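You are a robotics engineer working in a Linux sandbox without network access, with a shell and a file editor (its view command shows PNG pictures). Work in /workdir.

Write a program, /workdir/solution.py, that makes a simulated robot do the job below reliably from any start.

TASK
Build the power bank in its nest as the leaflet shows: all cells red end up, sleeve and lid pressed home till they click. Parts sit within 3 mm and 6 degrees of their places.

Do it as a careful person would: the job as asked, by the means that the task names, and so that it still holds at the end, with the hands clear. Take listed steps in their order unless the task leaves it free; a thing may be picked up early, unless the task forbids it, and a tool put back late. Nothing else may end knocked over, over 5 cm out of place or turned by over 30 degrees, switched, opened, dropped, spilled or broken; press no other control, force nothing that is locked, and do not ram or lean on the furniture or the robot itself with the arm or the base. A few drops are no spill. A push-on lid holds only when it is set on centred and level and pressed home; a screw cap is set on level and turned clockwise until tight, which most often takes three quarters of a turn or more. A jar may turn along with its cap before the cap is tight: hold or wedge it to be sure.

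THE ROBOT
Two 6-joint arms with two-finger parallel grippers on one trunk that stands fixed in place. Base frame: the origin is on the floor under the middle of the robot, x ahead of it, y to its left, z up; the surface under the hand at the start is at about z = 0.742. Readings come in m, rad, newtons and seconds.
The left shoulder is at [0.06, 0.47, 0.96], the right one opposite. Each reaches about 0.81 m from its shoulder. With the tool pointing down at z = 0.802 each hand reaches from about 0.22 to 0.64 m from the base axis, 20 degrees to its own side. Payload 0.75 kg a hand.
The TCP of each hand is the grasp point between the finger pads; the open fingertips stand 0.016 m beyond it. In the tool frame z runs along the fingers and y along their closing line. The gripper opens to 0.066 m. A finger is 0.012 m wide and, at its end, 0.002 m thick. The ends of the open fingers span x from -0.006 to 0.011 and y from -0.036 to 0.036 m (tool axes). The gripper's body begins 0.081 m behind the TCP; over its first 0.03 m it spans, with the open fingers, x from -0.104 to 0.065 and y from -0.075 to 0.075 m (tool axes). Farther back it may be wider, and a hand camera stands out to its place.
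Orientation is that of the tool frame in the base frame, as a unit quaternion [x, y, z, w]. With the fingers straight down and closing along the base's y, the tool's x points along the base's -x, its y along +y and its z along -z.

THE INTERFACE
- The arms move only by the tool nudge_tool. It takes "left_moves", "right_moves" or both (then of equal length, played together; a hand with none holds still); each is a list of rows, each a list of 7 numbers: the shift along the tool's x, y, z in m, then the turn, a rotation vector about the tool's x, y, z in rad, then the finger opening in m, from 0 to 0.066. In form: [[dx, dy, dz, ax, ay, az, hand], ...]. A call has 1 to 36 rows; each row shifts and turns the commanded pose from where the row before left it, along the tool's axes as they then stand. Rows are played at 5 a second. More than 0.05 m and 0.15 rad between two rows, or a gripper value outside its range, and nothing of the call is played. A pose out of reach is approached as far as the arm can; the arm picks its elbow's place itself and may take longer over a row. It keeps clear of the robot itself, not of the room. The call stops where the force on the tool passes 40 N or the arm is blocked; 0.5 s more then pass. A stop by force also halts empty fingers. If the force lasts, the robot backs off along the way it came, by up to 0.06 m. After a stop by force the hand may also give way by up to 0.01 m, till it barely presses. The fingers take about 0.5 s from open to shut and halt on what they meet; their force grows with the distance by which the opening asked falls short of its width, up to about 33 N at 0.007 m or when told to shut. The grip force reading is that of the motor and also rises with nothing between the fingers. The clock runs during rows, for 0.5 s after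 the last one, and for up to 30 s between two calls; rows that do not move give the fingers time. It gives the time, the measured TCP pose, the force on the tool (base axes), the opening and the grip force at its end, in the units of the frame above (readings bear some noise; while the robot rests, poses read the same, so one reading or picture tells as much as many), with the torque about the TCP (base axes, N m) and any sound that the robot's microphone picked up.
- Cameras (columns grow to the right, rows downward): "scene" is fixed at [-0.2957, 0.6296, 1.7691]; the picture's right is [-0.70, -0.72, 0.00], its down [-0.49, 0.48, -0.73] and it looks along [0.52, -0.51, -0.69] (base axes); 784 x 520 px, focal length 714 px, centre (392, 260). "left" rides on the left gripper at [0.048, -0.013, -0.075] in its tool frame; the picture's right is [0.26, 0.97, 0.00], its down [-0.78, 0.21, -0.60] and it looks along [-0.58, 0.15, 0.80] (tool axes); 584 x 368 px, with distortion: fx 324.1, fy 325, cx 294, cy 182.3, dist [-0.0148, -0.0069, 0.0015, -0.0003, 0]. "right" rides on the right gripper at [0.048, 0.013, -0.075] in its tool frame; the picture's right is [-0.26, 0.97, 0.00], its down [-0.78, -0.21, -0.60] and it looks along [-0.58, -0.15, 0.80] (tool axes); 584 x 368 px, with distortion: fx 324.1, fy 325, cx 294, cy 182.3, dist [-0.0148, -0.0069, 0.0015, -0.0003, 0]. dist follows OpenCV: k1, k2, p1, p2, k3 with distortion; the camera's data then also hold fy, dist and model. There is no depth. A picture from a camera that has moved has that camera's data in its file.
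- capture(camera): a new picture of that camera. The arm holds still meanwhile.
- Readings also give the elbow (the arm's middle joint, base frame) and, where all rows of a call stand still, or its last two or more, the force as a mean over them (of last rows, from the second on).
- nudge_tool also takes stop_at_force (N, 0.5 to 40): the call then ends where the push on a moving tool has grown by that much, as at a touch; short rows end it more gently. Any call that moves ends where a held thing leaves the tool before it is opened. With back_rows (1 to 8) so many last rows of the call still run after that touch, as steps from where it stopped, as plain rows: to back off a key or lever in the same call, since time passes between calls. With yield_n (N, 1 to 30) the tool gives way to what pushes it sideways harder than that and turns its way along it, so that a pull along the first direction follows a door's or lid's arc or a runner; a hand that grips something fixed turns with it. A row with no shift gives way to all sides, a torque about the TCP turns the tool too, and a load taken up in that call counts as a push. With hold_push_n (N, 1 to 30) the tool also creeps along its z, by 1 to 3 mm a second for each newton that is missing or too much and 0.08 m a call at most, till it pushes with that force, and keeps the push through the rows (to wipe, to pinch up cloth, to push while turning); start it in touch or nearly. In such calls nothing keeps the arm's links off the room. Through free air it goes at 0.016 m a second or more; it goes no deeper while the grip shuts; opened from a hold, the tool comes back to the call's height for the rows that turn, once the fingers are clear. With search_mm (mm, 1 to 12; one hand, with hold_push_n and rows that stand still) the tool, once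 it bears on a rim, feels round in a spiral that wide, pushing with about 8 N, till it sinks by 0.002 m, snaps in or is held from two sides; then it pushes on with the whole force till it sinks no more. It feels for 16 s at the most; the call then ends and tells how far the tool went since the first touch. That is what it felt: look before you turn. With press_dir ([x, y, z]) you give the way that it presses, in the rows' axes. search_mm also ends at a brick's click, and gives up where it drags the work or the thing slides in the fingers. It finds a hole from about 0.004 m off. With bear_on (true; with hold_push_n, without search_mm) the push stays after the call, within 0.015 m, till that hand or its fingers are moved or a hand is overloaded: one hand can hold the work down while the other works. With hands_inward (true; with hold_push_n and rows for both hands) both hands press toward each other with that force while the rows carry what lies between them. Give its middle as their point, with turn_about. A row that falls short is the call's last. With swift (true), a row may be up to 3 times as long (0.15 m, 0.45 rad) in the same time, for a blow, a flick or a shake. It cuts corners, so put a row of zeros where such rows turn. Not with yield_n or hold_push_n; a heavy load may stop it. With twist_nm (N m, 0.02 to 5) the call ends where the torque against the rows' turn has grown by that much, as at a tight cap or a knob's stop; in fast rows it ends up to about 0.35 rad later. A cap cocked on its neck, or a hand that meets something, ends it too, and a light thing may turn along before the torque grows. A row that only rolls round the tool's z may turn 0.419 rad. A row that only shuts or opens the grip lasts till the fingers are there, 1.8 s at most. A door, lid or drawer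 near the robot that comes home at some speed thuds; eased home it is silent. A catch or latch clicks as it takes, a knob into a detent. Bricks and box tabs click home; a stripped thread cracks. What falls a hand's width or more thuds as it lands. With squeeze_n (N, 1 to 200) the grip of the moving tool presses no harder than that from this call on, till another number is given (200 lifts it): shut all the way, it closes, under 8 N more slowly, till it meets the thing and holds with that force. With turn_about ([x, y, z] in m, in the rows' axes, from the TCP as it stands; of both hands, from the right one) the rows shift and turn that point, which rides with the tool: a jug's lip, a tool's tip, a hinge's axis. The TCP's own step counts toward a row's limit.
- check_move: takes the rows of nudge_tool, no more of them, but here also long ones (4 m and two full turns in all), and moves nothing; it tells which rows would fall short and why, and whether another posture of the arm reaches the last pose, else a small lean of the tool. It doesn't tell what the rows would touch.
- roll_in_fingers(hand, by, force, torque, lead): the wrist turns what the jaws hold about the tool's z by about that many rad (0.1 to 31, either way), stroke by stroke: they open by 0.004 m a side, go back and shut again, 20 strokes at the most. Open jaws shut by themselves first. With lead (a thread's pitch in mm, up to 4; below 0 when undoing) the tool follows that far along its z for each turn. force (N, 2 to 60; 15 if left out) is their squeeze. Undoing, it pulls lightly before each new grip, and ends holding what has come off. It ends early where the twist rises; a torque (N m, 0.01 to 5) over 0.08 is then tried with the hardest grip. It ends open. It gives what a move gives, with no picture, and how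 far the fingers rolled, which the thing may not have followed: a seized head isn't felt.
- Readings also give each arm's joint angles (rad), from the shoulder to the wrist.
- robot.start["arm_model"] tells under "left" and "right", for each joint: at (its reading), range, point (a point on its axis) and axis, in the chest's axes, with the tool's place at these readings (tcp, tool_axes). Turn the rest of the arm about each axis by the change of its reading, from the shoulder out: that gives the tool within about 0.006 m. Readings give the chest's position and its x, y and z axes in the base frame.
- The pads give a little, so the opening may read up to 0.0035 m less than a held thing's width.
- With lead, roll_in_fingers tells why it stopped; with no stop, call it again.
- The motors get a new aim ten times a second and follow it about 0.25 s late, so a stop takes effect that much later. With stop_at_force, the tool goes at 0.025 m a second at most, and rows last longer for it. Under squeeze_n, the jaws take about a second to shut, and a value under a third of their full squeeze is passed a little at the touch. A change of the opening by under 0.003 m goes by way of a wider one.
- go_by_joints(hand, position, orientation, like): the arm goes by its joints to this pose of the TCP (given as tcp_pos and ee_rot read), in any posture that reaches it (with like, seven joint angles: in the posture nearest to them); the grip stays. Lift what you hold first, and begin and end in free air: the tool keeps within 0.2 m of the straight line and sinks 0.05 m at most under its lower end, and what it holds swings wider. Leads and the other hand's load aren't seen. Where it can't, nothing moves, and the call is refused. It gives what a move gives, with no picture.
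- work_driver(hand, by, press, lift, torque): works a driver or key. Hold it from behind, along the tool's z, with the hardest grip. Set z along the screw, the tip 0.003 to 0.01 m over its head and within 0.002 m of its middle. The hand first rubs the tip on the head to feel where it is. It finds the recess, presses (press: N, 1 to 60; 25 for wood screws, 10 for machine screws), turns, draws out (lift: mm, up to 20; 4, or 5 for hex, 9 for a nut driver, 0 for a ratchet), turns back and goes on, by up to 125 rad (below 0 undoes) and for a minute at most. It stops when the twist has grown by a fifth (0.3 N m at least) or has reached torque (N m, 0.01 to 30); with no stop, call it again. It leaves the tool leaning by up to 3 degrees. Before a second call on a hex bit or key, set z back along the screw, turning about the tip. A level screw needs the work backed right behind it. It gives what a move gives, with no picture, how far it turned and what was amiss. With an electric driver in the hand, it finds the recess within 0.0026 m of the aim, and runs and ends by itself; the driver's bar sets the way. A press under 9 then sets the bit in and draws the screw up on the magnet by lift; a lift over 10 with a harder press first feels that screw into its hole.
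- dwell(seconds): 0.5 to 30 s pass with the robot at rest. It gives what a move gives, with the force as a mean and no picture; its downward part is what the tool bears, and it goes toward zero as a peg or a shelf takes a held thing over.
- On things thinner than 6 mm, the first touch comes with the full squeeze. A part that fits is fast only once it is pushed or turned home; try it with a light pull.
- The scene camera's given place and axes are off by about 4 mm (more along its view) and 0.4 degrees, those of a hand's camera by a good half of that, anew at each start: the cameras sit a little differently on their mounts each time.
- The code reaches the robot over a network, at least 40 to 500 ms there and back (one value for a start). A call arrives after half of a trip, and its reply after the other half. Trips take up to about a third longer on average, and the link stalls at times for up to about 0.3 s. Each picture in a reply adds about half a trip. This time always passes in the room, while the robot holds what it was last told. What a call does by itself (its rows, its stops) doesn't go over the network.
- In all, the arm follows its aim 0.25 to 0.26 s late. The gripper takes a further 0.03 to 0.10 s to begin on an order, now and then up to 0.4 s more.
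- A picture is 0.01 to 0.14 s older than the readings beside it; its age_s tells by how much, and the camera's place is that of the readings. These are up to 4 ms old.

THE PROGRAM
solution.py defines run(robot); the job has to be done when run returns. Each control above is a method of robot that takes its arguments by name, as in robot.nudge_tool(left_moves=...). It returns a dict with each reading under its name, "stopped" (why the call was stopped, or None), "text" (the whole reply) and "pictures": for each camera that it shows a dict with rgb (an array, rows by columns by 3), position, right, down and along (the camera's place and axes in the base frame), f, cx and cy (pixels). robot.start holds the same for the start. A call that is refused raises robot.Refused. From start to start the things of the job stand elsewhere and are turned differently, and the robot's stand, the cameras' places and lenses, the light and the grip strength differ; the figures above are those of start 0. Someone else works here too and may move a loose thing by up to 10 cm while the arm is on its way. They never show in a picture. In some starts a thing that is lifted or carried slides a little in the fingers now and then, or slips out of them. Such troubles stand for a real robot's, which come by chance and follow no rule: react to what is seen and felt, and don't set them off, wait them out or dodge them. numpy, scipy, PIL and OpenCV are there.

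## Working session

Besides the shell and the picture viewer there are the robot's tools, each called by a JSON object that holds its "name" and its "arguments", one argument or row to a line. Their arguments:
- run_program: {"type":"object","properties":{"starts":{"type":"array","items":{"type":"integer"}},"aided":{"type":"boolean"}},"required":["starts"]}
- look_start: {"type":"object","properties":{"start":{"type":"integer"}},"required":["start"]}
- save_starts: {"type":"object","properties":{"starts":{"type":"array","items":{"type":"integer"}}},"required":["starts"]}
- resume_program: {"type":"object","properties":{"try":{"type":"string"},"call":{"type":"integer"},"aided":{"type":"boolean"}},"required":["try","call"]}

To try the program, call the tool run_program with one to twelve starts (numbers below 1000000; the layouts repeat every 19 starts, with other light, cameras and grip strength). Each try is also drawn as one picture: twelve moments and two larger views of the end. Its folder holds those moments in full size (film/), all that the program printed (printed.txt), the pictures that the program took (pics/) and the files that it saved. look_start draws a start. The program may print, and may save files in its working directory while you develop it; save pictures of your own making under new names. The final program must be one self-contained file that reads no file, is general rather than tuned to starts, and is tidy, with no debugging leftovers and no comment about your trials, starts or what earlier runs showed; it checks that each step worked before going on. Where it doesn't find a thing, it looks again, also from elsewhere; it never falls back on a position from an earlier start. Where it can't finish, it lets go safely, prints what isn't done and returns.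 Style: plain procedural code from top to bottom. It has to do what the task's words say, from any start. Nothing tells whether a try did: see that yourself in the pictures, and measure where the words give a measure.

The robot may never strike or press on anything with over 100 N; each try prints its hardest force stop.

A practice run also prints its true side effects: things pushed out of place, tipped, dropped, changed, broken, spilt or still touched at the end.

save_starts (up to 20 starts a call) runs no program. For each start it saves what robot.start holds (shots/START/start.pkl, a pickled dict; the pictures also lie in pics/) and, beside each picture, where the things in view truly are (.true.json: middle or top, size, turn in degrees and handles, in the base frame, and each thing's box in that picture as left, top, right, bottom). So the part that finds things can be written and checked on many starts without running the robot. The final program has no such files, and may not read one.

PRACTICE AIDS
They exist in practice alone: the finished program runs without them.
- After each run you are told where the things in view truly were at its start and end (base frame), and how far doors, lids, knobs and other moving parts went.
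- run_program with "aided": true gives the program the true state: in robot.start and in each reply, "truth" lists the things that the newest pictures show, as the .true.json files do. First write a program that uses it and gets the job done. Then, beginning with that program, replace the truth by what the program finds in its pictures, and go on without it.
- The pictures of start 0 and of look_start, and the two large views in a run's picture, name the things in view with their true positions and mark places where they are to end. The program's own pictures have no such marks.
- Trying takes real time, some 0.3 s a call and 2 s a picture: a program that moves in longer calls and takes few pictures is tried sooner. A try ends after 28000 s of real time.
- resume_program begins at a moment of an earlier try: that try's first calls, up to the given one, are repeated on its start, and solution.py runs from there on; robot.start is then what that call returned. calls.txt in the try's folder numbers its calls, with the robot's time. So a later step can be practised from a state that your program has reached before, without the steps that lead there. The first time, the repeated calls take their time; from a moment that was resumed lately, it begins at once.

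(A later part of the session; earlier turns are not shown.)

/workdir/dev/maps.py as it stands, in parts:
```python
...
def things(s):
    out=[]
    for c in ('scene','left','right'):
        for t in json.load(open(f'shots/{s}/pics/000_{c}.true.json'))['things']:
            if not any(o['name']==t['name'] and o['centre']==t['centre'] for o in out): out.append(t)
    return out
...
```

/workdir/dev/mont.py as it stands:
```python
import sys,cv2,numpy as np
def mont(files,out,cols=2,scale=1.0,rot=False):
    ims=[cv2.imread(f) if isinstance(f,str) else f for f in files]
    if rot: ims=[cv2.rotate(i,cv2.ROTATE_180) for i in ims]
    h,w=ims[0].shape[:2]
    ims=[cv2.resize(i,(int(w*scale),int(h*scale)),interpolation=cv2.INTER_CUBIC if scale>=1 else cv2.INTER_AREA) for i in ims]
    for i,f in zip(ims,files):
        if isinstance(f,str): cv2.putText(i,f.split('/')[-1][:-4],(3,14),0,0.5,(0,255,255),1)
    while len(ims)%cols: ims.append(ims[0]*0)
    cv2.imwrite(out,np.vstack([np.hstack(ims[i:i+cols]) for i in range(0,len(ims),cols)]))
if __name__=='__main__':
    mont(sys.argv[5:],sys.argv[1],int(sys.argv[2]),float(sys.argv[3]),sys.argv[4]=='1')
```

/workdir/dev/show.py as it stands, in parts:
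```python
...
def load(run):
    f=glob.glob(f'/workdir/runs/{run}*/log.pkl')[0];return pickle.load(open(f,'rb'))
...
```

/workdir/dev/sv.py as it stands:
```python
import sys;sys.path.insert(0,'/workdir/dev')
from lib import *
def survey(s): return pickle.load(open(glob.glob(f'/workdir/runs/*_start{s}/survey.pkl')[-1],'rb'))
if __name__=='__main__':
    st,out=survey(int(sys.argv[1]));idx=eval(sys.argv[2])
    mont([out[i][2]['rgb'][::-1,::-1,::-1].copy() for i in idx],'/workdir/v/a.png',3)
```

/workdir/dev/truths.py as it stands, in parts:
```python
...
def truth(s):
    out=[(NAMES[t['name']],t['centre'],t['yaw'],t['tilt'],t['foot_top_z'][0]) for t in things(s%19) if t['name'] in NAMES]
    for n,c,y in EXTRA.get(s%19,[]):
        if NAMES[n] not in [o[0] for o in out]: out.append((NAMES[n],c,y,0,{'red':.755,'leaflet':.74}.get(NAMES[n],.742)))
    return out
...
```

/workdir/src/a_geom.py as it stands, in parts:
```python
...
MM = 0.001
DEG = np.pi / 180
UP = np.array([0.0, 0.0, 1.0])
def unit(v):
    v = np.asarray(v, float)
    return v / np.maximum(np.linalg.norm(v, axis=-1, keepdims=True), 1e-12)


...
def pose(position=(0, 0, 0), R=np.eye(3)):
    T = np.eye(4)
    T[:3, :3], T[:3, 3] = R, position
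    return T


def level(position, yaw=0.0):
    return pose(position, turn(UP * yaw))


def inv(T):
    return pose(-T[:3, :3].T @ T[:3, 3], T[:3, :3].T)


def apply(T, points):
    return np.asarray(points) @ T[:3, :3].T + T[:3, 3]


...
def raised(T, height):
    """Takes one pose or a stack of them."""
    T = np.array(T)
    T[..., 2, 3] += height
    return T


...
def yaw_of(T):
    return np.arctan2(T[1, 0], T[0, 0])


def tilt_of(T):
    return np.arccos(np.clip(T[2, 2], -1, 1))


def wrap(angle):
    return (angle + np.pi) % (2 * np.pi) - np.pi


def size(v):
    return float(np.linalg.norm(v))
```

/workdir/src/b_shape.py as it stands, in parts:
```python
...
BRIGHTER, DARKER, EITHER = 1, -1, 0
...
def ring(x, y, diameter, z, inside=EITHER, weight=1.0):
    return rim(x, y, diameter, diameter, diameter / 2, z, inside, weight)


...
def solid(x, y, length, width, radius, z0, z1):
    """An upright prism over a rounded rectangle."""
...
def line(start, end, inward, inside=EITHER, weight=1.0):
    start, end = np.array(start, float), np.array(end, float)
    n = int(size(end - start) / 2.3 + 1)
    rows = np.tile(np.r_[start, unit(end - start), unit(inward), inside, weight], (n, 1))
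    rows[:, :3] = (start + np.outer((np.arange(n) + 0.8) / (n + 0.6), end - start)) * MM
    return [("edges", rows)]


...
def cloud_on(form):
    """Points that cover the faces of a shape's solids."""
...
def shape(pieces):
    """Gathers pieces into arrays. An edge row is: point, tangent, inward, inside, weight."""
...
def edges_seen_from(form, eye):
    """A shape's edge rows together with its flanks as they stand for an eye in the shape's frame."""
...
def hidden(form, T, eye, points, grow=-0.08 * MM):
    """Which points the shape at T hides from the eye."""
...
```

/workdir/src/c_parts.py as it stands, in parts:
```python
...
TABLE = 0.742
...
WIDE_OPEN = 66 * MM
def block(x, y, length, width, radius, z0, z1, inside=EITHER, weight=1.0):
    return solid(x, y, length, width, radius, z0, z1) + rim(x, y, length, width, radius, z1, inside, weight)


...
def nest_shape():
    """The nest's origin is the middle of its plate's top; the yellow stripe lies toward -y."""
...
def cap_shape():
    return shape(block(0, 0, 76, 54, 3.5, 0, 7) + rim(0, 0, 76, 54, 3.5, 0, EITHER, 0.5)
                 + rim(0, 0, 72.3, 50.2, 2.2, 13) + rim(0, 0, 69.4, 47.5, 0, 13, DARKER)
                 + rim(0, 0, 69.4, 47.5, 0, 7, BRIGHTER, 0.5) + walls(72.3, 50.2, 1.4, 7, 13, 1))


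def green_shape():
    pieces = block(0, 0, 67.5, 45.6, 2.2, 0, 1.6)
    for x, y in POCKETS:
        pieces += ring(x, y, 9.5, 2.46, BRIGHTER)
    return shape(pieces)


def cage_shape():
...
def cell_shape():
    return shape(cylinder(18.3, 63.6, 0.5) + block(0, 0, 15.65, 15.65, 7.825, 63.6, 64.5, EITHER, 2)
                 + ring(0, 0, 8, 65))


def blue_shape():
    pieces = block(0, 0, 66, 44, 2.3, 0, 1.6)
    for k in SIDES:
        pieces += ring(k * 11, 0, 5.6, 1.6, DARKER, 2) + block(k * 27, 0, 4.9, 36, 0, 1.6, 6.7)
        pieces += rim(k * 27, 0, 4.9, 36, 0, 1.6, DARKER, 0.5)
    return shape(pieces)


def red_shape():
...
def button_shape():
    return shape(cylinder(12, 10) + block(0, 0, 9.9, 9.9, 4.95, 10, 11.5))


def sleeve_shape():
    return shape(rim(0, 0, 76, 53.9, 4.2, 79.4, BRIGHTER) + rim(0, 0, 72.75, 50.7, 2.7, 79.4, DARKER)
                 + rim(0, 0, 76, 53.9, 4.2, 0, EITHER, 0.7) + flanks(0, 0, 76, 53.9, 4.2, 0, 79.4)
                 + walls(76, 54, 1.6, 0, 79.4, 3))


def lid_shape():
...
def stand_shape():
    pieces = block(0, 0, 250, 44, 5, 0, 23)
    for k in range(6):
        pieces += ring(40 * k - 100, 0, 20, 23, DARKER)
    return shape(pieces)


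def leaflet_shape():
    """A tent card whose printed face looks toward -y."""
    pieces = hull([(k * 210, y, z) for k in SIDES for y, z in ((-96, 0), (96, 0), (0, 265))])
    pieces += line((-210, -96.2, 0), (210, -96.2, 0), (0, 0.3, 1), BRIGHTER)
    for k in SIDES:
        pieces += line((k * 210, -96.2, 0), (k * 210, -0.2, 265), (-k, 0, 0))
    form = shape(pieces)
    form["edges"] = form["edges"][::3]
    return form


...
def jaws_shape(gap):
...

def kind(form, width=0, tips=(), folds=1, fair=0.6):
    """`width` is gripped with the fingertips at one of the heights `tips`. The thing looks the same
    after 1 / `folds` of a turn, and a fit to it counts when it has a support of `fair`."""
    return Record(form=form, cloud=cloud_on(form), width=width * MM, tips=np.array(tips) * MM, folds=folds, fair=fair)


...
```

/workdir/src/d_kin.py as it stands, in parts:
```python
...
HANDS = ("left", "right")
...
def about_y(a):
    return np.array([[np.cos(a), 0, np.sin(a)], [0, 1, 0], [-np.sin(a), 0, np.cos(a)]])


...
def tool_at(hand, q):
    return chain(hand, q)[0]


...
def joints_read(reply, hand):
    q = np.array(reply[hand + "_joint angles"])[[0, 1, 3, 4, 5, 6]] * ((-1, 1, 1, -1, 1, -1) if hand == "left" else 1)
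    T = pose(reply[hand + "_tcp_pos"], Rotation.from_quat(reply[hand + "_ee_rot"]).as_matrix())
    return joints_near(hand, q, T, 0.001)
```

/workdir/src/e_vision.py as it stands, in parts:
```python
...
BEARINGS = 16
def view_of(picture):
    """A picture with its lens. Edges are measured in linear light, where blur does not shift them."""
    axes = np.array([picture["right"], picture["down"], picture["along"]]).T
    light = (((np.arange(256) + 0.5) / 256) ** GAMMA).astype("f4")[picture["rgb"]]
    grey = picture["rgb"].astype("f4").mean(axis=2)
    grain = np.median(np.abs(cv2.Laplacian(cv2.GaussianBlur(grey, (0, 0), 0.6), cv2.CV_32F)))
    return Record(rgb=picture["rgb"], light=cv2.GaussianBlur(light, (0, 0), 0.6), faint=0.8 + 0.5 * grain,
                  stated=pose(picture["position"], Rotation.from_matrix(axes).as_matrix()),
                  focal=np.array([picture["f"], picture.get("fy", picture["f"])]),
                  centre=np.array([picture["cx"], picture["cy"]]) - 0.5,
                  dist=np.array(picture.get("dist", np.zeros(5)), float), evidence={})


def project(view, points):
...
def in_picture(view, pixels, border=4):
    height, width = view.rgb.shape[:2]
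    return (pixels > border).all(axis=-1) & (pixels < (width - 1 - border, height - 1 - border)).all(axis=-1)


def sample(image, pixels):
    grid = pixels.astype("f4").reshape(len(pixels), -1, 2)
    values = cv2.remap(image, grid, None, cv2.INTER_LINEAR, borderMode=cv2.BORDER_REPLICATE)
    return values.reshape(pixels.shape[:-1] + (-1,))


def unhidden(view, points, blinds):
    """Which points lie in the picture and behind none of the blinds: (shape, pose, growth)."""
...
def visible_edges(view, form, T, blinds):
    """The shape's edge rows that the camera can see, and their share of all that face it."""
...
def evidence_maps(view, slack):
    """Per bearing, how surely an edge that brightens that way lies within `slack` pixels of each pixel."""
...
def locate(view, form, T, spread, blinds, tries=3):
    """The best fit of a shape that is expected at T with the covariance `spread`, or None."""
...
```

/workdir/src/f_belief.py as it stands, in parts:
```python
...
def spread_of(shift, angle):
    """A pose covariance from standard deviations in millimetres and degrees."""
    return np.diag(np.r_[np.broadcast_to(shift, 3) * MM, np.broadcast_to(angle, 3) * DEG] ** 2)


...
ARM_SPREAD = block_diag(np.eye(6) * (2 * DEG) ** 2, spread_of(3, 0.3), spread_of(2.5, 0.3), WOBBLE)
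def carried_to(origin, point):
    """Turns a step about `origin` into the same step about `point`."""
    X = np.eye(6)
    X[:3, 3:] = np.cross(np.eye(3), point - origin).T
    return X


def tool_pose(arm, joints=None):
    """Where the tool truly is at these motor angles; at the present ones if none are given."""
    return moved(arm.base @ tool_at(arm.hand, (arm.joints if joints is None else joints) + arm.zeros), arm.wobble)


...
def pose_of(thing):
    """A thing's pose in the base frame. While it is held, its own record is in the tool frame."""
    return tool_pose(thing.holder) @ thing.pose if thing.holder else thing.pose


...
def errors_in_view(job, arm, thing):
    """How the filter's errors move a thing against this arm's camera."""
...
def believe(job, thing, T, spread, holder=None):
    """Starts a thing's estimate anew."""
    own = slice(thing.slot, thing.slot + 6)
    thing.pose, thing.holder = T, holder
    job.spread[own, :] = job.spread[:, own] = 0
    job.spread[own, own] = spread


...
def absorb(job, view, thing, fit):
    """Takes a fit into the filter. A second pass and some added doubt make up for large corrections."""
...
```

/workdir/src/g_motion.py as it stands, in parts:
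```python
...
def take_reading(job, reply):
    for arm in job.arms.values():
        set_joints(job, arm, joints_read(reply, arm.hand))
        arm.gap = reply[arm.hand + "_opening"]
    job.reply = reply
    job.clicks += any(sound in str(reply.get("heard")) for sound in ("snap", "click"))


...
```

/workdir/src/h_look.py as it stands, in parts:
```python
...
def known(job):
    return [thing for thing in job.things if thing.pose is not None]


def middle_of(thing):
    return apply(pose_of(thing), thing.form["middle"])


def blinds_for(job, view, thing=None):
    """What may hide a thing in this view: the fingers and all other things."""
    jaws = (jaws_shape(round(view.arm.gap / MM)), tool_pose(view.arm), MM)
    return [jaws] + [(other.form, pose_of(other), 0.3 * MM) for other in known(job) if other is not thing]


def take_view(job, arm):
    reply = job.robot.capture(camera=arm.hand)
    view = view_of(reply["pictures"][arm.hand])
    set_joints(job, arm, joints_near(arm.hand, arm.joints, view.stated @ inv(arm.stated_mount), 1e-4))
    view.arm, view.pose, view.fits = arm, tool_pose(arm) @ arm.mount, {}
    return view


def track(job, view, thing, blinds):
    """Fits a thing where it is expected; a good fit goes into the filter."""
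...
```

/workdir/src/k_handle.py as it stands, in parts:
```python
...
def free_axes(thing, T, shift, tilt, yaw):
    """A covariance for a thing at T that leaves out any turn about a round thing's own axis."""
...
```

View /workdir/v/a.png

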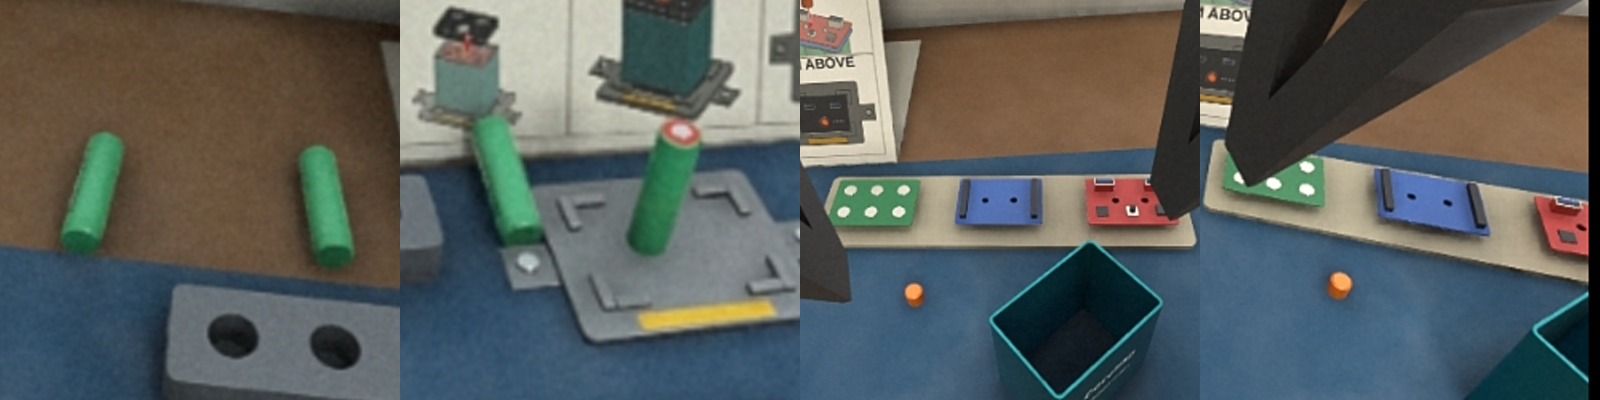

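```bash
cd /workdir; mkdir -p bak; cp -r src bak/src_a; python - <<'E'
s=open('src/c_parts.py').read()
s=s.replace('''def leaflet_shape():''','''def rest_shape():
    """The plate on whose rails the three boards lie."""
    pieces = block(0, 0, 290, 70, 4, 0, 4, BRIGHTER)
    for x, y in itertools.product((-100, 0, 100), (-13, 13)):
        pieces += solid(x, y, 40, 4, 0, 4, 12.5)
    return shape(pieces)


def leaflet_shape():''')
a=s.index('def kind(')
s=s[:a]+'''def kind(form, colour, width=0, tips=(), folds=1, fair=0.6, foot=(-0.5, 1), marks=()):
    """`width` is gripped with the fingertips at one of the heights `tips`. The thing looks the same
    after 1 / `folds` of a turn, and a fit to it counts when it has a support of `fair`. `foot` is its
    likely height over the mat with the doubt of that, and `marks` are points of a telling colour."""
    return Record(form=form, cloud=cloud_on(form), colour=colour, width=width * MM, tips=np.array(tips) * MM,
                  folds=folds, fair=fair, foot=np.array(foot) * MM, marks=marks)


def dots(colour, xs, ys, z):
    return [(colour, np.array([(x, y, z) for x in xs for y in ys]) * MM)]


ROUND = 24
KINDS = {
    "leaflet": kind(leaflet_shape(), "pale", folds=2, foot=(-2, 1)),
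    "nest": kind(nest_shape(), "grey", foot=(6.4, 0.5), marks=dots("yellow", (-20, 0, 20), (-40.4,), 0)),
    "stand": kind(stand_shape(), "grey", folds=2),
    "rest": kind(rest_shape(), "pale", folds=2),
    "cap": kind(cap_shape(), "dark", 54, (2.5, 4.5), 2, fair=0.42),
    "green": kind(green_shape(), "green", 45.6, (-1.5,), 2, foot=(12, 4)),
    "cage": kind(cage_shape(), "grey", 46, (18,), 2),
    "cell": kind(cell_shape(), "green", 18.3, (52, 44, 34), ROUND, fair=0.5, foot=(1.5, 3),
                 marks=dots("red", (-4.2, 4.2), (-4.2, 4.2), 64.5)),
    "blue": kind(blue_shape(), "blue", 44, (-3,), 2, foot=(13, 4)),
    "red": kind(red_shape(), "red", 44, (-2.5,), foot=(12, 4)),
    "button": kind(button_shape(), "orange", 12, (4,), ROUND, fair=0.5),
    "sleeve": kind(sleeve_shape(), "teal", 54, (55, 35), 2),
    "lid": kind(lid_shape(), "dark", 54, (5.5,), fair=0.5),
}
'''
open('src/c_parts.py','w').write(s)
E
cat > src/l_find.py <<'E'
# ----------------------------------------------------------------------------
# Finding things: rough poses from colours and outlines, then a fit of the shape.
# ----------------------------------------------------------------------------

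WORK_AREA = np.array([(0.16, -0.66), (0.8, 0.58)])
LYING = pose(np.array([-32.5, 0, 9.15]) * MM, about_y(np.pi / 2))
COLOURS = {  # lowest and highest hue, saturation and value
    "red": ((-20, 0.12, 0.2), (17, 1, 9)),
    "orange": ((12, 0.3, 0.45), (44, 1, 9)),
    "yellow": ((36, 0.25, 0.35), (66, 1, 9)),
    "green": ((120, 0.15, 0.08), (172, 1, 9)),
    "teal": ((168, 0.4, 0.04), (203, 1, 9)),
    "mat": ((198, 0.3, 0.12), (220, 0.85, 9)),
    "blue": ((214, 0.2, 0.3), (245, 1, 9)),
    "dark": ((-30, 0, 0), (330, 0.28, 0.65)),
    "grey": ((-30, 0, 0.1), (330, 0.28, 9)),
    "pale": ((-30, 0, 0.4), (330, 0.28, 9)),
}


def ground(pitch):
    xs, ys = (np.arange(low, high, pitch) for low, high in WORK_AREA.T)
    return np.array(np.meshgrid(xs, ys, TABLE, indexing="ij"))[..., 0].transpose(1, 2, 0)


def finger_tint(view):
    """The camera's colour cast, read off the black fingers."""
    pixels = project(view, apply(tool_pose(view.arm), cloud_on(jaws_shape(round(view.arm.gap / MM)))))
    colours = sample(view.rgb, pixels[None, in_picture(view, pixels)])[0] + 1.0
    return np.median(colours / colours.mean(axis=1, keepdims=True), axis=0).astype("f4")


def colour_map(view, colour):
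    """1 where the picture has this colour, 0 where it has not, and in between where it shows nothing."""
    if colour not in view.colours:
        hsv = cv2.cvtColor(cv2.GaussianBlur(view.rgb, (0, 0), 0.6) / (255 * view.arm.tint), cv2.COLOR_RGB2HSV)
        hsv[..., 0] = (hsv[..., 0] + 30) % 360 - 30
        shares = cv2.inRange(hsv, *np.array(COLOURS[colour], float)).astype("f4") / 255
        for corners in jaws_shape(round(view.arm.gap / MM))["solids"]:
            pixels = project(view, apply(tool_pose(view.arm), corners[corners[:, 2] > -60 * MM]))
            cv2.fillConvexPoly(shares, cv2.convexHull(pixels.astype("i4")), 0.4)
        shares[(0, -1), :] = shares[:, (0, -1)] = 0.4
        view.colours[colour] = shares
    return view.colours[colour]


def share_of(view, colour, points):
    """For each row of points, the share that has this colour."""
    return sample(colour_map(view, colour), project(view, points))[..., 0].mean(axis=1)


def laid_out(spots, points):
    """The points, turned and shifted for each of the spots (x, y, yaw)."""
    flat = (points[:, 0] + 1j * points[:, 1]) * np.exp(1j * spots[:, 2:]) + spots[:, :1] + 1j * spots[:, 1:2]
    return np.stack([flat.real, flat.imag, np.broadcast_to(points[:, 2], flat.shape)], axis=-1)


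def some_of(rows, count):
    return rows[np.linspace(0, len(rows) - 1, min(len(rows), count)).astype(int)]


def colour_score(view, thing, stance, spots):
    middle = thing.form["middle"]
    body = middle + 0.75 * (some_of(thing.cloud, 14) - middle)
    score = share_of(view, thing.colour, laid_out(spots, apply(stance, body)))
    for colour, points in thing.marks if stance[2, 2] > 0.5 else ():
        score *= np.minimum(2 * share_of(view, colour, laid_out(spots, apply(stance, points))), 1)
    return score


def outline_score(view, thing, stance, spots, slack):
    eye = apply(inv(stance), UP * 2)
    rows = edges_seen_from(thing.form, eye)
    rows = some_of(rows[~hidden(thing.form, np.eye(4), eye, rows[:, :3])], 48)
    pixels = project(view, laid_out(spots, apply(stance, rows[:, :3])))
    tangents = project(view, laid_out(spots, apply(stance, rows[:, :3] + MM * rows[:, 3:6]))) - pixels
    layer = np.round(np.arctan2(tangents[..., 0], -tangents[..., 1]) * BEARINGS / (2 * np.pi)).astype(int)
    maps = evidence_maps(view, slack)
    u, v = (np.clip(pixels[..., k] + 0.5, 0, maps.shape[2 - k] - 1).astype(int) for k in (0, 1))
    return maps[BEARINGS + layer % BEARINGS, v, u] @ rows[:, 10] / (255 * rows[:, 10].sum())


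def best_apart(spots, scores, apart, count):
    """The best of the spots, no two of which are nearer to each other than `apart` on all axes."""
    best, scores = [], scores.copy()
    while len(best) < count and scores.max(initial=0) > 0:
        best.append(scores.argmax())
        away = spots - spots[best[-1]]
        scores[(np.abs(np.c_[away[:, :2], wrap(away[:, 2])]) < apart).all(axis=1)] = 0
    return best


def rough_poses(view, thing, stance, blinds, count):
    """Where things of this kind may stand in the picture, the likeliest first."""
    pitch = max(4 * MM, thing.form["radius"] / 10)
    turns = 2 * np.pi / (thing.folds if stance[2, 2] > 0.5 else 2)
    steps = np.array([pitch, pitch, min(turns, max(pitch / thing.form["radius"] * 2, 10 * DEG))])
    middles = ground(pitch).reshape(-1, 3) * (1, 1, 0) + apply(stance, thing.form["middle"])
    middles = middles[in_picture(view, project(view, middles)) & (np.linalg.norm(middles - view.pose[:3, 3], axis=1)
                                                                  < 0.45 + thing.form["radius"] * 2)]
    near = sample(cv2.dilate(colour_map(view, thing.colour), np.ones((7, 7))), project(view, middles)[:, None])
    middles = middles[near[:, 0, 0] > 0.5]
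    middles = middles[unhidden(view, middles, blinds)]
    yaws = np.arange(0, turns - 0.01, steps[2])
    spots = some_of(np.c_[np.repeat(middles[:, :2], len(yaws), axis=0), np.tile(yaws, len(middles))], 30000)
    for slack, keep in ((4, 60), (3, 30), (2, count)):
        if len(spots):
            scores = colour_score(view, thing, stance, spots)
            order = np.argsort(-scores)[:min(np.sum(scores > 0.45), 6000)]
            spots, scores = spots[order], scores[order]
        if not len(spots):
            return []
        scores = scores * outline_score(view, thing, stance, spots, slack)
        best = best_apart(spots, scores, (2.5 * pitch, 2.5 * pitch, 0.5), keep)
        found, steps = [(scores[k], level((*spots[k, :2], 0), spots[k, 2]) @ stance) for k in best], steps / 2
        around = np.array(list(itertools.product((-1, 0, 1), repeat=3))) * steps
        spots = (spots[best, None] + around).reshape(-1, 3)
    return found
E
python - <<'E'
s=open('/workdir/src/e_vision.py').read()
s=s.replace("evidence={})","evidence={}, colours={})")
open('/workdir/src/e_vision.py','w').write(s)
E
cat > dev/dt.py <<'E'
import sys;sys.path.insert(0,'/workdir/dev')
from sv import *
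from truths import truth
SURV=[20,21,22,23,24,26,27,29,32,33,34,36]
def offline(s):
    st,out=survey(s);job=Record(arms={},things=[],clicks=0)
    for i,h in enumerate(HANDS):
        q=joints_read(st,h);M=inv(tool_at(h,q))@view_of(st['pictures'][h]).stated
        job.arms[h]=Record(hand=h,slot=24*i,joints=q,zeros=np.zeros(6),mount=M,stated_mount=M,base=np.eye(4),wobble=np.zeros(6),aim=q,aim_known=False,opening=WIDE_OPEN,gap=WIDE_OPEN)
    for k in KINDS:
        for i in range(6 if k=='cell' else 1):
            job.things.append(Record(name=k+(str(i) if k=='cell' else ''),kind=k,pose=None,holder=None,slot=48+6*len(job.things),**vars(KINDS[k])))
    job.by={t.name:t for t in job.things}
    job.spread=block_diag(ARM_SPREAD,ARM_SPREAD,np.zeros((6*len(job.things),)*2))
    job.robot=Record(capture=lambda camera:st)
    for arm in job.arms.values():
        v=take_view(job,arm);track(job,v,Record(name='jaws',form=jaws_shape(66),pose=np.eye(4),holder=arm,slot=None,fair=.6),[]);arm.tint=finger_tint(v)
    def views(order=range(14)):
        for i in order:
            h,r,p=out[i];take_reading(job,r);job.robot=Record(capture=lambda camera:{'pictures':{h:p}})
            yield i,take_view(job,job.arms[h])
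    return job,views
if __name__=='__main__':
    s=int(sys.argv[1]);job,views=offline(s);ims=[]
    for i,v in views(eval(sys.argv[2])):
        items=[];L=[]
        for k in KINDS:
            th=next(t for t in job.things if t.kind==k);t0=time.time()
            for st in [np.eye(4)]+[LYING]*(k=='cell'):
                r=rough_poses(v,th,raised(st,TABLE+th.foot[0]),blinds_for(job,v),5 if k=='cell' else 3)
                items+=[(th.form,T) for sc,T in r[:4 if k=='cell' else 1] if sc>.35]
                if r: L.append(k+' '+'/'.join('%.2f'%sc for sc,T in r)+' (%.2fs)'%(time.time()-t0))
        print(i,*L)
        im=v.rgb[:,:,::-1].copy();im=cv2.resize(im,None,fx=1.5,fy=1.5)
        for f,T in items:
            for p in project(v,apply(T,visible_edges(v,f,T,[])[0][:,:3])): cv2.circle(im,tuple(np.round((p+.5)*1.5).astype(int)),1,(255,0,255),-1)
        ims.append(im[::-1,::-1])
    mont(ims,'/workdir/v/a.png',2)
E
python dev/dt.py 22 "[0,1,4,11]"
```

```text
0 leaflet 0.55/0.52/0.50 (0.10s) nest 0.62/0.36/0.29 (0.06s) stand 0.60/0.53/0.52 (0.07s) rest 0.62/0.49/0.49 (0.06s) cap 0.58/0.51/0.50 (0.08s) green 0.26/0.25/0.25 (0.03s) cage 0.48/0.48/0.48 (0.09s) cell 0.83/0.79/0.73/0.32/0.12 (0.01s) cell 0.50/0.43/0.42/0.41/0.30 (0.03s) lid 0.53/0.52/0.52 (0.09s)
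1 leaflet 0.45/0.44/0.44 (0.09s) nest 0.60/0.41/0.32 (0.06s) stand 0.57/0.53/0.52 (0.07s) rest 0.53/0.50/0.49 (0.07s) cap 0.68/0.56/0.54 (0.09s) green 0.27/0.26/0.24 (0.05s) cage 0.54/0.53/0.52 (0.09s) cell 0.79/0.77/0.72/0.43/0.34 (0.02s) cell 0.68/0.64/0.64/0.63/0.63 (0.07s) red 0.16 (0.01s) button 0.15/0.14/0.14 (0.03s) lid 0.56/0.55/0.51 (0.09s)
4 leaflet 0.40/0.37/0.34 (0.08s) nest 0.29/0.26/0.26 (0.06s) stand 0.51/0.44/0.42 (0.06s) rest 0.52/0.50/0.49 (0.04s) cap 0.73/0.62/0.58 (0.09s) green 0.19/0.19/0.16 (0.03s) cage 0.81/0.76/0.56 (0.09s) cell 0.68/0.65/0.26 (0.01s) cell 0.76/0.75/0.67/0.67/0.60 (0.05s) button 0.23/0.22/0.22 (0.04s) lid 0.49/0.46/0.46 (0.09s)
11 leaflet 0.43/0.39/0.38 (0.07s) nest 0.47/0.41/0.34 (0.06s) stand 0.48/0.46/0.43 (0.05s) rest 0.51/0.49/0.47 (0.04s) cap 0.74/0.64/0.63 (0.10s) green 0.54/0.49/0.41 (0.05s) cage 0.63/0.63/0.60 (0.08s) cell 0.57/0.45/0.45/0.44/0.42 (0.05s) blue 0.83/0.42/0.42 (0.05s) red 0.57/0.57/0.47 (0.06s) button 0.76/0.18/0.12 (0.03s) sleeve 0.41/0.37/0.33 (0.03s) lid 0.52/0.52/0.51 (0.09s)
```

View /workdir/v/a.png

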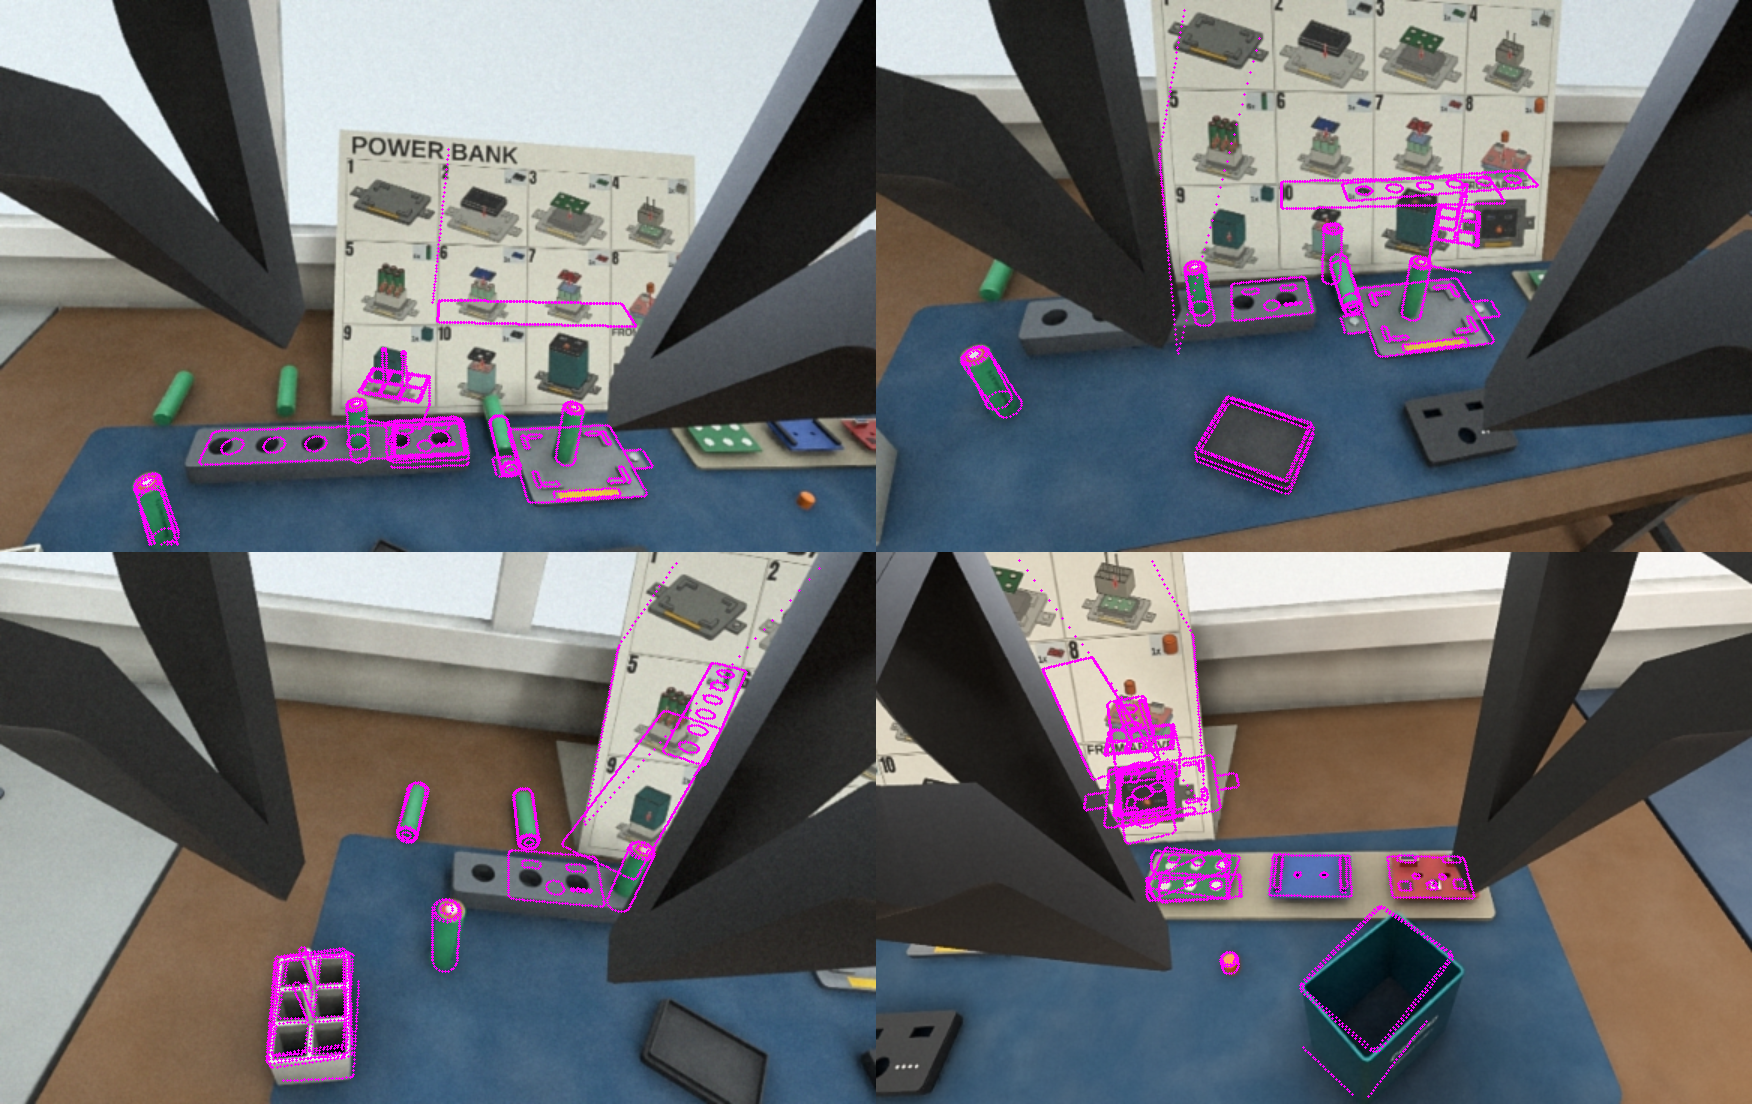

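```bash
cd /workdir; python - <<'E'
s=open('src/c_parts.py').read()
s=s.replace('''    pieces += line((-210, -96.2, 0), (210, -96.2, 0), (0, 0.3, 1), BRIGHTER)
''','''    pieces += line((-210, -96.2, 0), (210, -96.2, 0), (0, 0.3, 1), BRIGHTER)
    pieces += line((-210, -0.2, 265), (210, -0.2, 265), (0, -0.3, -1), EITHER, 0.3)
''')
s=s.replace('''"pale", folds=2, foot=(-2, 1)),''','''"pale", foot=(-2, 1),
                    marks=dots("pale", (-195, 0, 195), (-93,), 9) + dots("ground", (-240, 240), (-110, -70), 0)),''')
open('src/c_parts.py','w').write(s)
s=open('src/l_find.py').read()
s=s.replace('''    "dark":''','''    "ground": ((-30, 0.25, 0.12), (330, 1, 9)),
    "dark":''')
s+='''

def end_over_end(T):
    return T @ pose(UP * 65 * MM, about_y(np.pi))


def red_end_seen(view, T, blinds):
    """Whether the top of a cell at T is its red end; None if the picture shows neither end well."""
    facing = unit(view.pose[:3, 3] - T[:3, 3]) @ T[:3, 2]
    points = apply(T if facing > 0 else end_over_end(T), ring(0, 0, 12, 64.5)[0][1][:, :3])
    points = points[None, unhidden(view, points, blinds)]
    if abs(facing) < 0.3 or points.shape[1] < 6:
        return None
    red, green = (share_of(view, colour, points)[0] for colour in ("red", "green"))
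    return facing > 0 if red > 0.3 else facing < 0 if green > 0.8 and red == 0 else None


def at_rest(thing, T, shift, yaw):
    """What is known of a thing found at T: it rests on something, and a lying one may lean on something."""
    if tilt_of(T) < 0.5:
        return free_axes(thing, T, (shift, shift, thing.foot[1] / MM), 0.5, yaw)
    return free_axes(thing, T, (shift, shift, 4), 4, yaw)


def first_fit(job, view, thing, T, blinds):
    """Fits a thing near a rough pose, whose distance is less sure than its direction."""
    thing.pose = T
    rows = errors_in_view(job, view.arm, thing)[:, :48]
    ray = unit(middle_of(thing) - view.pose[:3, 3])
    across = (np.eye(3) - np.outer(ray, ray)) @ carried_to(T[:3, 3], middle_of(thing))[:3]
    thing.pose = None
    spread = rows @ job.spread[:48, :48] @ rows.T + at_rest(thing, T, 60, 6) + spread_of(0.1, 0.1)
    spread = np.linalg.inv(np.linalg.inv(spread) + across.T @ across / (2 * MM + thing.form["radius"] / 30) ** 2)
    return locate(view, thing.form, T, spread, blinds)


def proposals(job, view, thing, count):
    """Good fits of a thing in this picture."""
    blinds, fits = blinds_for(job, view), []
    for stance in [np.eye(4)] + [LYING] * (thing.kind == "cell"):
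        for score, T in rough_poses(view, thing, raised(stance, TABLE + thing.foot[0]), blinds, count):
            if stance is LYING and red_end_seen(view, T, blinds) == False:
                T = end_over_end(T)
            fit = score > 0.35 and first_fit(job, view, thing, T, blinds)
            if fit:
                fit.score = score
                fits.append(fit)
    return fits


def overlaps(job, thing, T):
    """Whether a thing at T would stand where another one is."""
    middle = thing.form["middle"]
    core = apply(T, middle + 0.6 * (some_of(thing.cloud, 60) - middle))
    for other in known(job):
        local = apply(inv(pose_of(other)), core)
        inside = ((local > other.form["low"]) & (local < other.form["high"])).all(axis=1)
        if inside.mean() > 0.4 and (other.width or not thing.width):
            return True
    return False


def discover(job, view):
    """Looks in a picture for all things whose place is not known."""
    while True:
        missing = {thing.kind: thing for thing in job.things[::-1] if thing.pose is None}
        found = [(fit, thing) for thing in missing.values() for fit in proposals(job, view, thing, 4)]
        FOUND(job, view, found)
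        before = len(known(job))
        for fit, thing in sorted(found, key=lambda pair: -pair[0].support):
            if thing.pose is None and fit.support > 0.72 and fit.shown > 0.6 and not overlaps(job, thing, fit.pose):
                believe(job, thing, fit.pose, at_rest(thing, fit.pose, 60, 30))
                absorb(job, view, thing, fit)
                break
        if len(known(job)) == before:
            return
'''
open('src/l_find.py','w').write(s)
E
cat > dev/dt2.py <<'E'
import sys;sys.path.insert(0,'/workdir/dev')
from dt import *
import lib
# true-vs-false support statistics, with the camera calibrated on the truth
rows=[]
for s in SURV[int(sys.argv[1])::2]:
    job,views=offline(s);tr=truth(s);cal,cviews=offline(s);k=0
    for n,c,yaw,tilt,foot in tr:
        if tilt>20: continue
        th=next(t for t in cal.things if t.kind==n and t.pose is None);believe(cal,th,level([c[0],c[1],foot+(.0013 if n=='blue' else 0)],yaw*DEG),free_axes(th,np.eye(4),1,.3,1));th.fair=.7
    for rep in range(2):
      for i,v in cviews():
        for th in sorted(known(cal),key=lambda t:t.kind in('leaflet','cell','button','rest')): 
            if visible_edges(v,th.form,th.pose,blinds_for(cal,v,th))[1]>.6: track(cal,v,th,blinds_for(cal,v,th))
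    for (i,v),(_,cv) in zip(views(),cviews()):
        if len(sys.argv)>2:
            v.pose=cv.pose;job.spread[:48,:48]=cal.spread[:48,:48]*4
            lf=cal.by['leaflet']
        for kd in KINDS:
            th=next(t for t in job.things if t.kind==kd)
            if len(sys.argv)>2: job.by['leaflet'].pose=None if kd=='leaflet' else lf.pose
            for f in proposals(job,v,th,4):
                T=cv.pose@inv(v.pose)@f.pose;m=apply(T,th.form['middle']);ray=unit(m-cv.pose[:3,3]);ok=False
                for n,c,yaw,tilt,foot in tr:
                    d=np.array(c)-m
                    if n==kd and size(d-ray*(d@ray))<.005+th.form['radius']/12 and (tilt>20)==(tilt_of(T)>.5) and (th.folds==ROUND or abs(wrap((yaw*DEG-yaw_of(T))*th.folds))<.15*th.folds): ok=True
                if kd=='nest': ok=abs(wrap(yaw_of(T)+np.pi/2))<.1 and size((m-np.round(m/.05)*.05)[:2])<.02 and abs(m[1]+.05)<.07 and m[0]<.58
                rows.append((s,i,kd+('L' if tilt_of(T)>.5 else ''),ok,f.score,f.support,f.shown,f.surprise,size(m-cv.pose[:3,3]),m))
pickle.dump(rows,open(f'/workdir/dev/dt2_{sys.argv[1]}.pkl','wb'))
E
cat > dev/dt3.py <<'E'
import pickle,numpy as np
R=sum((pickle.load(open(f'/workdir/dev/dt2_{i}.pkl','rb')) for i in (0,1)),[])
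for k in sorted({r[2] for r in R}):
    T=[r for r in R if r[2]==k and r[3] and r[6]>.6];F=[r for r in R if r[2]==k and not r[3] and r[6]>.6]
    best={}
    for r in T: best[r[:2]+tuple(np.round(r[9][:2]/.05))]=max(best.get(r[:2],0),r[5])
    print(k,'true n=%d'%len(best),np.round(np.percentile(list(best.values()) or [0],[10,30,50,90]),2),'score',np.round(np.percentile([r[4] for r in T] or [0],[10,50]),2),'starts',len({r[0] for r in T if r[5]>.7}),'| false',' '.join('%.2f(%d.%d s%.2f)'%(r[5],r[0],r[1],r[4]) for r in sorted(F,key=lambda r:-r[5])[:4]))
E
export OMP_NUM_THREADS=1; time (python dev/dt2.py 0 & python dev/dt2.py 1; wait); python dev/dt3.py
```

```text
blue true n=60 [0.69 0.81 0.87 0.95] score [0.38 0.54] starts 12 | false 0.57(36.11 s0.41) 0.56(34.6 s0.44) 0.54(29.7 s0.35) 0.54(22.8 s0.47)
button true n=34 [0.72 0.73 0.76 0.83] score [0.51 0.68] starts 11 | false 0.64(33.13 s0.40) 0.61(36.6 s0.38) 0.58(36.6 s0.41) 0.51(22.9 s0.36)
cage true n=40 [0.88 0.91 0.94 0.97] score [0.59 0.78] starts 12 | false 0.80(36.1 s0.62) 0.73(29.2 s0.67) 0.73(36.9 s0.63) 0.73(29.2 s0.69)
cap true n=52 [0.58 0.66 0.7  0.75] score [0.52 0.74] starts 9 | false 0.75(22.13 s0.41) 0.66(23.13 s0.77) 0.66(23.13 s0.61) 0.66(26.13 s0.70)
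cell true n=269 [0.67 0.73 0.79 0.87] score [0.65 0.78] starts 12 | false 0.63(22.8 s0.42) 0.63(22.8 s0.46) 0.60(22.2 s0.43) 0.57(22.1 s0.43)
cellL true n=38 [0.69 0.78 0.83 0.93] score [0.5  0.69] starts 5 | false 0.89(32.0 s0.40) 0.88(32.9 s0.78) 0.88(22.13 s0.64) 0.87(21.7 s0.52)
green true n=57 [0.88 0.93 0.95 0.97] score [0.37 0.46] starts 12 | false 0.70(27.2 s0.38) 0.68(34.6 s0.46) 0.68(29.8 s0.37) 0.67(22.12 s0.36)
leaflet true n=17 [0.72 0.84 0.85 0.9 ] score [0.36 0.4 ] starts 9 | false 0.99(26.7 s0.40) 0.99(27.0 s0.38) 0.99(26.7 s0.45) 0.97(32.0 s0.64)
lid true n=42 [0.91 0.94 0.96 0.98] score [0.51 0.68] starts 12 | false 0.66(32.1 s0.55) 0.66(32.13 s0.58) 0.66(23.3 s0.56) 0.66(23.3 s0.44)
nest true n=85 [0.51 0.81 0.84 0.89] score [0.37 0.58] starts 12 | false 0.84(29.0 s0.40) 0.62(22.9 s0.39) 0.62(32.1 s0.38) 0.57(29.2 s0.44)
red true n=32 [0.8  0.84 0.86 0.91] score [0.41 0.66] starts 12 | false 0.73(36.11 s0.55) 0.73(36.11 s0.48) 0.73(22.11 s0.45) 0.72(22.11 s0.57)
rest true n=5 [0.81 0.88 0.88 0.97] score [0.49 0.52] starts 3 | false 0.88(33.3 s0.43) 0.88(27.7 s0.57) 0.85(27.7 s0.68) 0.84(33.10 s0.46)
sleeve true n=28 [0.54 0.65 0.79 0.95] score [0.38 0.55] starts 10 | false 0.56(21.10 s0.47) 0.56(32.10 s0.60) 0.56(32.11 s0.48) 0.56(32.10 s0.44)
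stand true n=53 [0.92 0.94 0.95 0.96] score [0.48 0.68] starts 12 | false 0.90(33.3 s0.53) 0.88(32.3 s0.56) 0.88(29.13 s0.46) 0.88(36.3 s0.49)
real	2m28.180s
user	4m47.740s
sys	0m2.471s
```

```bash
cd /workdir; python - <<'E'
import pickle,numpy as np,sys
sys.path.insert(0,'dev')
from truths import truth
np.set_printoptions(precision=3,suppress=True)
R=sum((pickle.load(open(f'/workdir/dev/dt2_{i}.pkl','rb')) for i in (0,1)),[])
for s in sorted({r[0] for r in R}):
    t=[c for n,c,*_ in truth(s) if n=='leaflet']
    print(s,t and t[0][:2],' | '.join('v%d %s s%.2f sup%.2f sh%.2f (%.3f %.3f)'%(r[1],'T' if r[3] else 'F',r[4],r[5],r[6],*r[9][:2]) for r in sorted([r for r in R if r[0]==s and r[2]=='leaflet' and r[6]>.5],key=lambda r:-r[5])[:4]))
print([ '%d.%d %.2f sh%.2f'%(r[0],r[1],r[5],r[6]) for r in R if r[2]=='stand' and not r[3] and r[5]>.75 and r[6]>.7])
print([ '%d.%d %.2f sh%.2f'%(r[0],r[1],r[5],r[6]) for r in R if r[2]=='stand' and r[3] and r[5]>.75 and r[6]>.7])
E
```

```text
20 [0.572, -0.155] v7 F s0.38 sup0.72 sh0.68 (0.571 -0.043) | v7 T s0.37 sup0.65 sh0.81 (0.605 -0.162) | v1 F s0.37 sup0.63 sh0.65 (0.636 -0.078) | v7 F s0.38 sup0.62 sh0.82 (0.743 -0.212)
21 (0.629, -0.062) v7 F s0.49 sup0.97 sh0.74 (0.568 -0.088) | v0 F s0.40 sup0.85 sh0.90 (0.552 -0.061) | v7 T s0.42 sup0.84 sh0.73 (0.663 -0.068) | v0 T s0.36 sup0.81 sh0.76 (0.615 -0.069)
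22 [0.668, -0.026] v7 F s0.65 sup0.91 sh1.00 (0.699 -0.032) | v0 F s0.47 sup0.91 sh1.00 (0.721 -0.023) | v0 F s0.43 sup0.88 sh0.87 (0.602 -0.002) | v7 T s0.54 sup0.77 sh0.67 (0.703 -0.030)
23 (0.624, 0) v7 F s0.38 sup0.93 sh0.83 (0.571 0.004) | v0 T s0.40 sup0.90 sh0.79 (0.662 0.004) | v7 T s0.40 sup0.88 sh0.77 (0.614 0.001) | v8 T s0.36 sup0.80 sh0.51 (0.616 0.010)
24 [0.574, -0.05] v7 F s0.51 sup0.97 sh0.67 (0.505 -0.076) | v7 T s0.39 sup0.83 sh0.70 (0.567 -0.037) | v1 F s0.48 sup0.72 sh0.85 (0.502 -0.062) | v0 F s0.43 sup0.70 sh0.66 (0.674 -0.051)
26 (0.624, 0.042) v7 F s0.40 sup0.99 sh0.92 (0.720 0.043) | v7 F s0.45 sup0.99 sh0.81 (0.630 0.041) | v7 T s0.40 sup0.93 sh0.74 (0.656 0.049) | v0 F s0.52 sup0.91 sh0.82 (0.573 0.059)
27 [0.627, -0.005] v0 F s0.38 sup0.99 sh0.89 (0.729 -0.026) | v0 F s0.39 sup0.91 sh0.87 (0.624 -0.005) | v0 F s0.35 sup0.73 sh1.00 (0.739 0.011) | v1 F s0.36 sup0.68 sh0.64 (0.765 0.009)
29 [0.681, -0.091] v7 F s0.37 sup0.90 sh0.95 (0.717 -0.064) | v0 T s0.36 sup0.87 sh0.63 (0.715 -0.095) | v1 T s0.42 sup0.82 sh0.56 (0.726 -0.107) | v8 F s0.39 sup0.80 sh0.83 (0.677 -0.119)
32 [] v0 F s0.64 sup0.97 sh0.95 (0.721 -0.098) | v1 F s0.45 sup0.82 sh0.68 (0.756 -0.103) | v0 F s0.40 sup0.81 sh0.67 (0.735 -0.101) | v7 F s0.43 sup0.80 sh0.68 (0.715 0.012)
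33 [0.622, -0.008] v0 T s0.36 sup0.92 sh0.68 (0.646 -0.005) | v0 F s0.56 sup0.90 sh0.85 (0.582 0.062) | v7 T s0.38 sup0.85 sh0.78 (0.623 -0.001) | v0 F s0.42 sup0.80 sh0.85 (0.835 -0.009)
34 (0.669, -0.035) v0 F s0.69 sup0.87 sh0.95 (0.685 -0.034) | v0 T s0.45 sup0.87 sh0.69 (0.693 -0.034) | v7 T s0.48 sup0.85 sh0.64 (0.676 -0.034) | v1 T s0.43 sup0.85 sh0.66 (0.693 -0.034)
36 [0.676, -0.119] v1 T s0.56 sup0.86 sh0.62 (0.721 -0.139) | v0 T s0.42 sup0.84 sh0.60 (0.675 -0.116) | v7 F s0.42 sup0.70 sh0.73 (0.670 -0.009) | v11 F s0.35 sup0.68 sh0.54 (0.800 -0.221)
['20.1 0.80 sh0.96', '20.1 0.76 sh1.00', '20.9 0.76 sh0.79', '20.13 0.76 sh1.00', '20.13 0.76 sh1.00', '22.0 0.76 sh1.00', '22.5 0.78 sh0.97', '22.9 0.77 sh0.95', '32.0 0.76 sh1.00', '32.3 0.88 sh0.79', '32.9 0.81 sh0.94', '32.13 0.82 sh0.88', '34.3 0.87 sh0.81', '23.13 0.78 sh1.00', '29.13 0.88 sh0.79', '33.3 0.90 sh0.75', '33.13 0.78 sh1.00', '33.13 0.77 sh1.00', '36.3 0.77 sh0.98', '36.3 0.88 sh0.71', '36.5 0.81 sh0.87', '36.9 0.81 sh1.00', '36.9 0.76 sh1.00', '36.13 0.83 sh0.87']
['20.1 1.00 sh1.00', '20.13 0.99 sh1.00', '22.0 0.95 sh1.00', '22.3 0.95 sh0.87', '22.5 0.95 sh1.00', '22.9 0.95 sh1.00', '22.13 0.95 sh1.00', '24.1 0.95 sh0.93', '24.4 0.95 sh1.00', '24.13 0.92 sh1.00', '27.1 0.94 sh1.00', '27.9 0.94 sh0.91', '27.13 0.92 sh1.00', '27.13 0.92 sh1.00', '32.0 0.96 sh1.00', '32.3 0.96 sh0.97', '32.5 0.96 sh0.87', '32.7 0.95 sh1.00', '32.9 0.96 sh1.00', '32.13 0.95 sh1.00', '34.0 0.96 sh1.00', '34.1 0.96 sh0.91', '34.3 0.96 sh0.96', '34.5 0.95 sh1.00', '34.9 0.96 sh0.86', '34.13 0.95 sh1.00', '21.3 0.94 sh0.84', '21.13 0.92 sh1.00', '23.1 0.95 sh1.00', '23.3 0.95 sh0.84', '23.13 0.94 sh1.00', '23.13 0.94 sh1.00', '26.1 0.96 sh1.00', '26.3 0.95 sh0.79', '26.9 0.93 sh0.70', '26.13 0.93 sh1.00', '26.13 0.93 sh1.00',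 '29.0 0.92 sh1.00', '29.1 0.96 sh0.85', '29.3 0.88 sh0.71', '29.5 0.89 sh1.00', '29.7 0.95 sh0.75', '29.9 0.92 sh1.00', '29.13 0.92 sh0.94', '33.1 0.95 sh1.00', '33.3 0.95 sh0.92', '33.13 0.95 sh1.00', '36.0 0.96 sh1.00', '36.1 0.96 sh0.91', '36.3 0.95 sh0.86', '36.5 0.95 sh0.99', '36.9 0.97 sh1.00', '36.13 0.85 sh1.00', '36.13 0.96 sh0.98']
```

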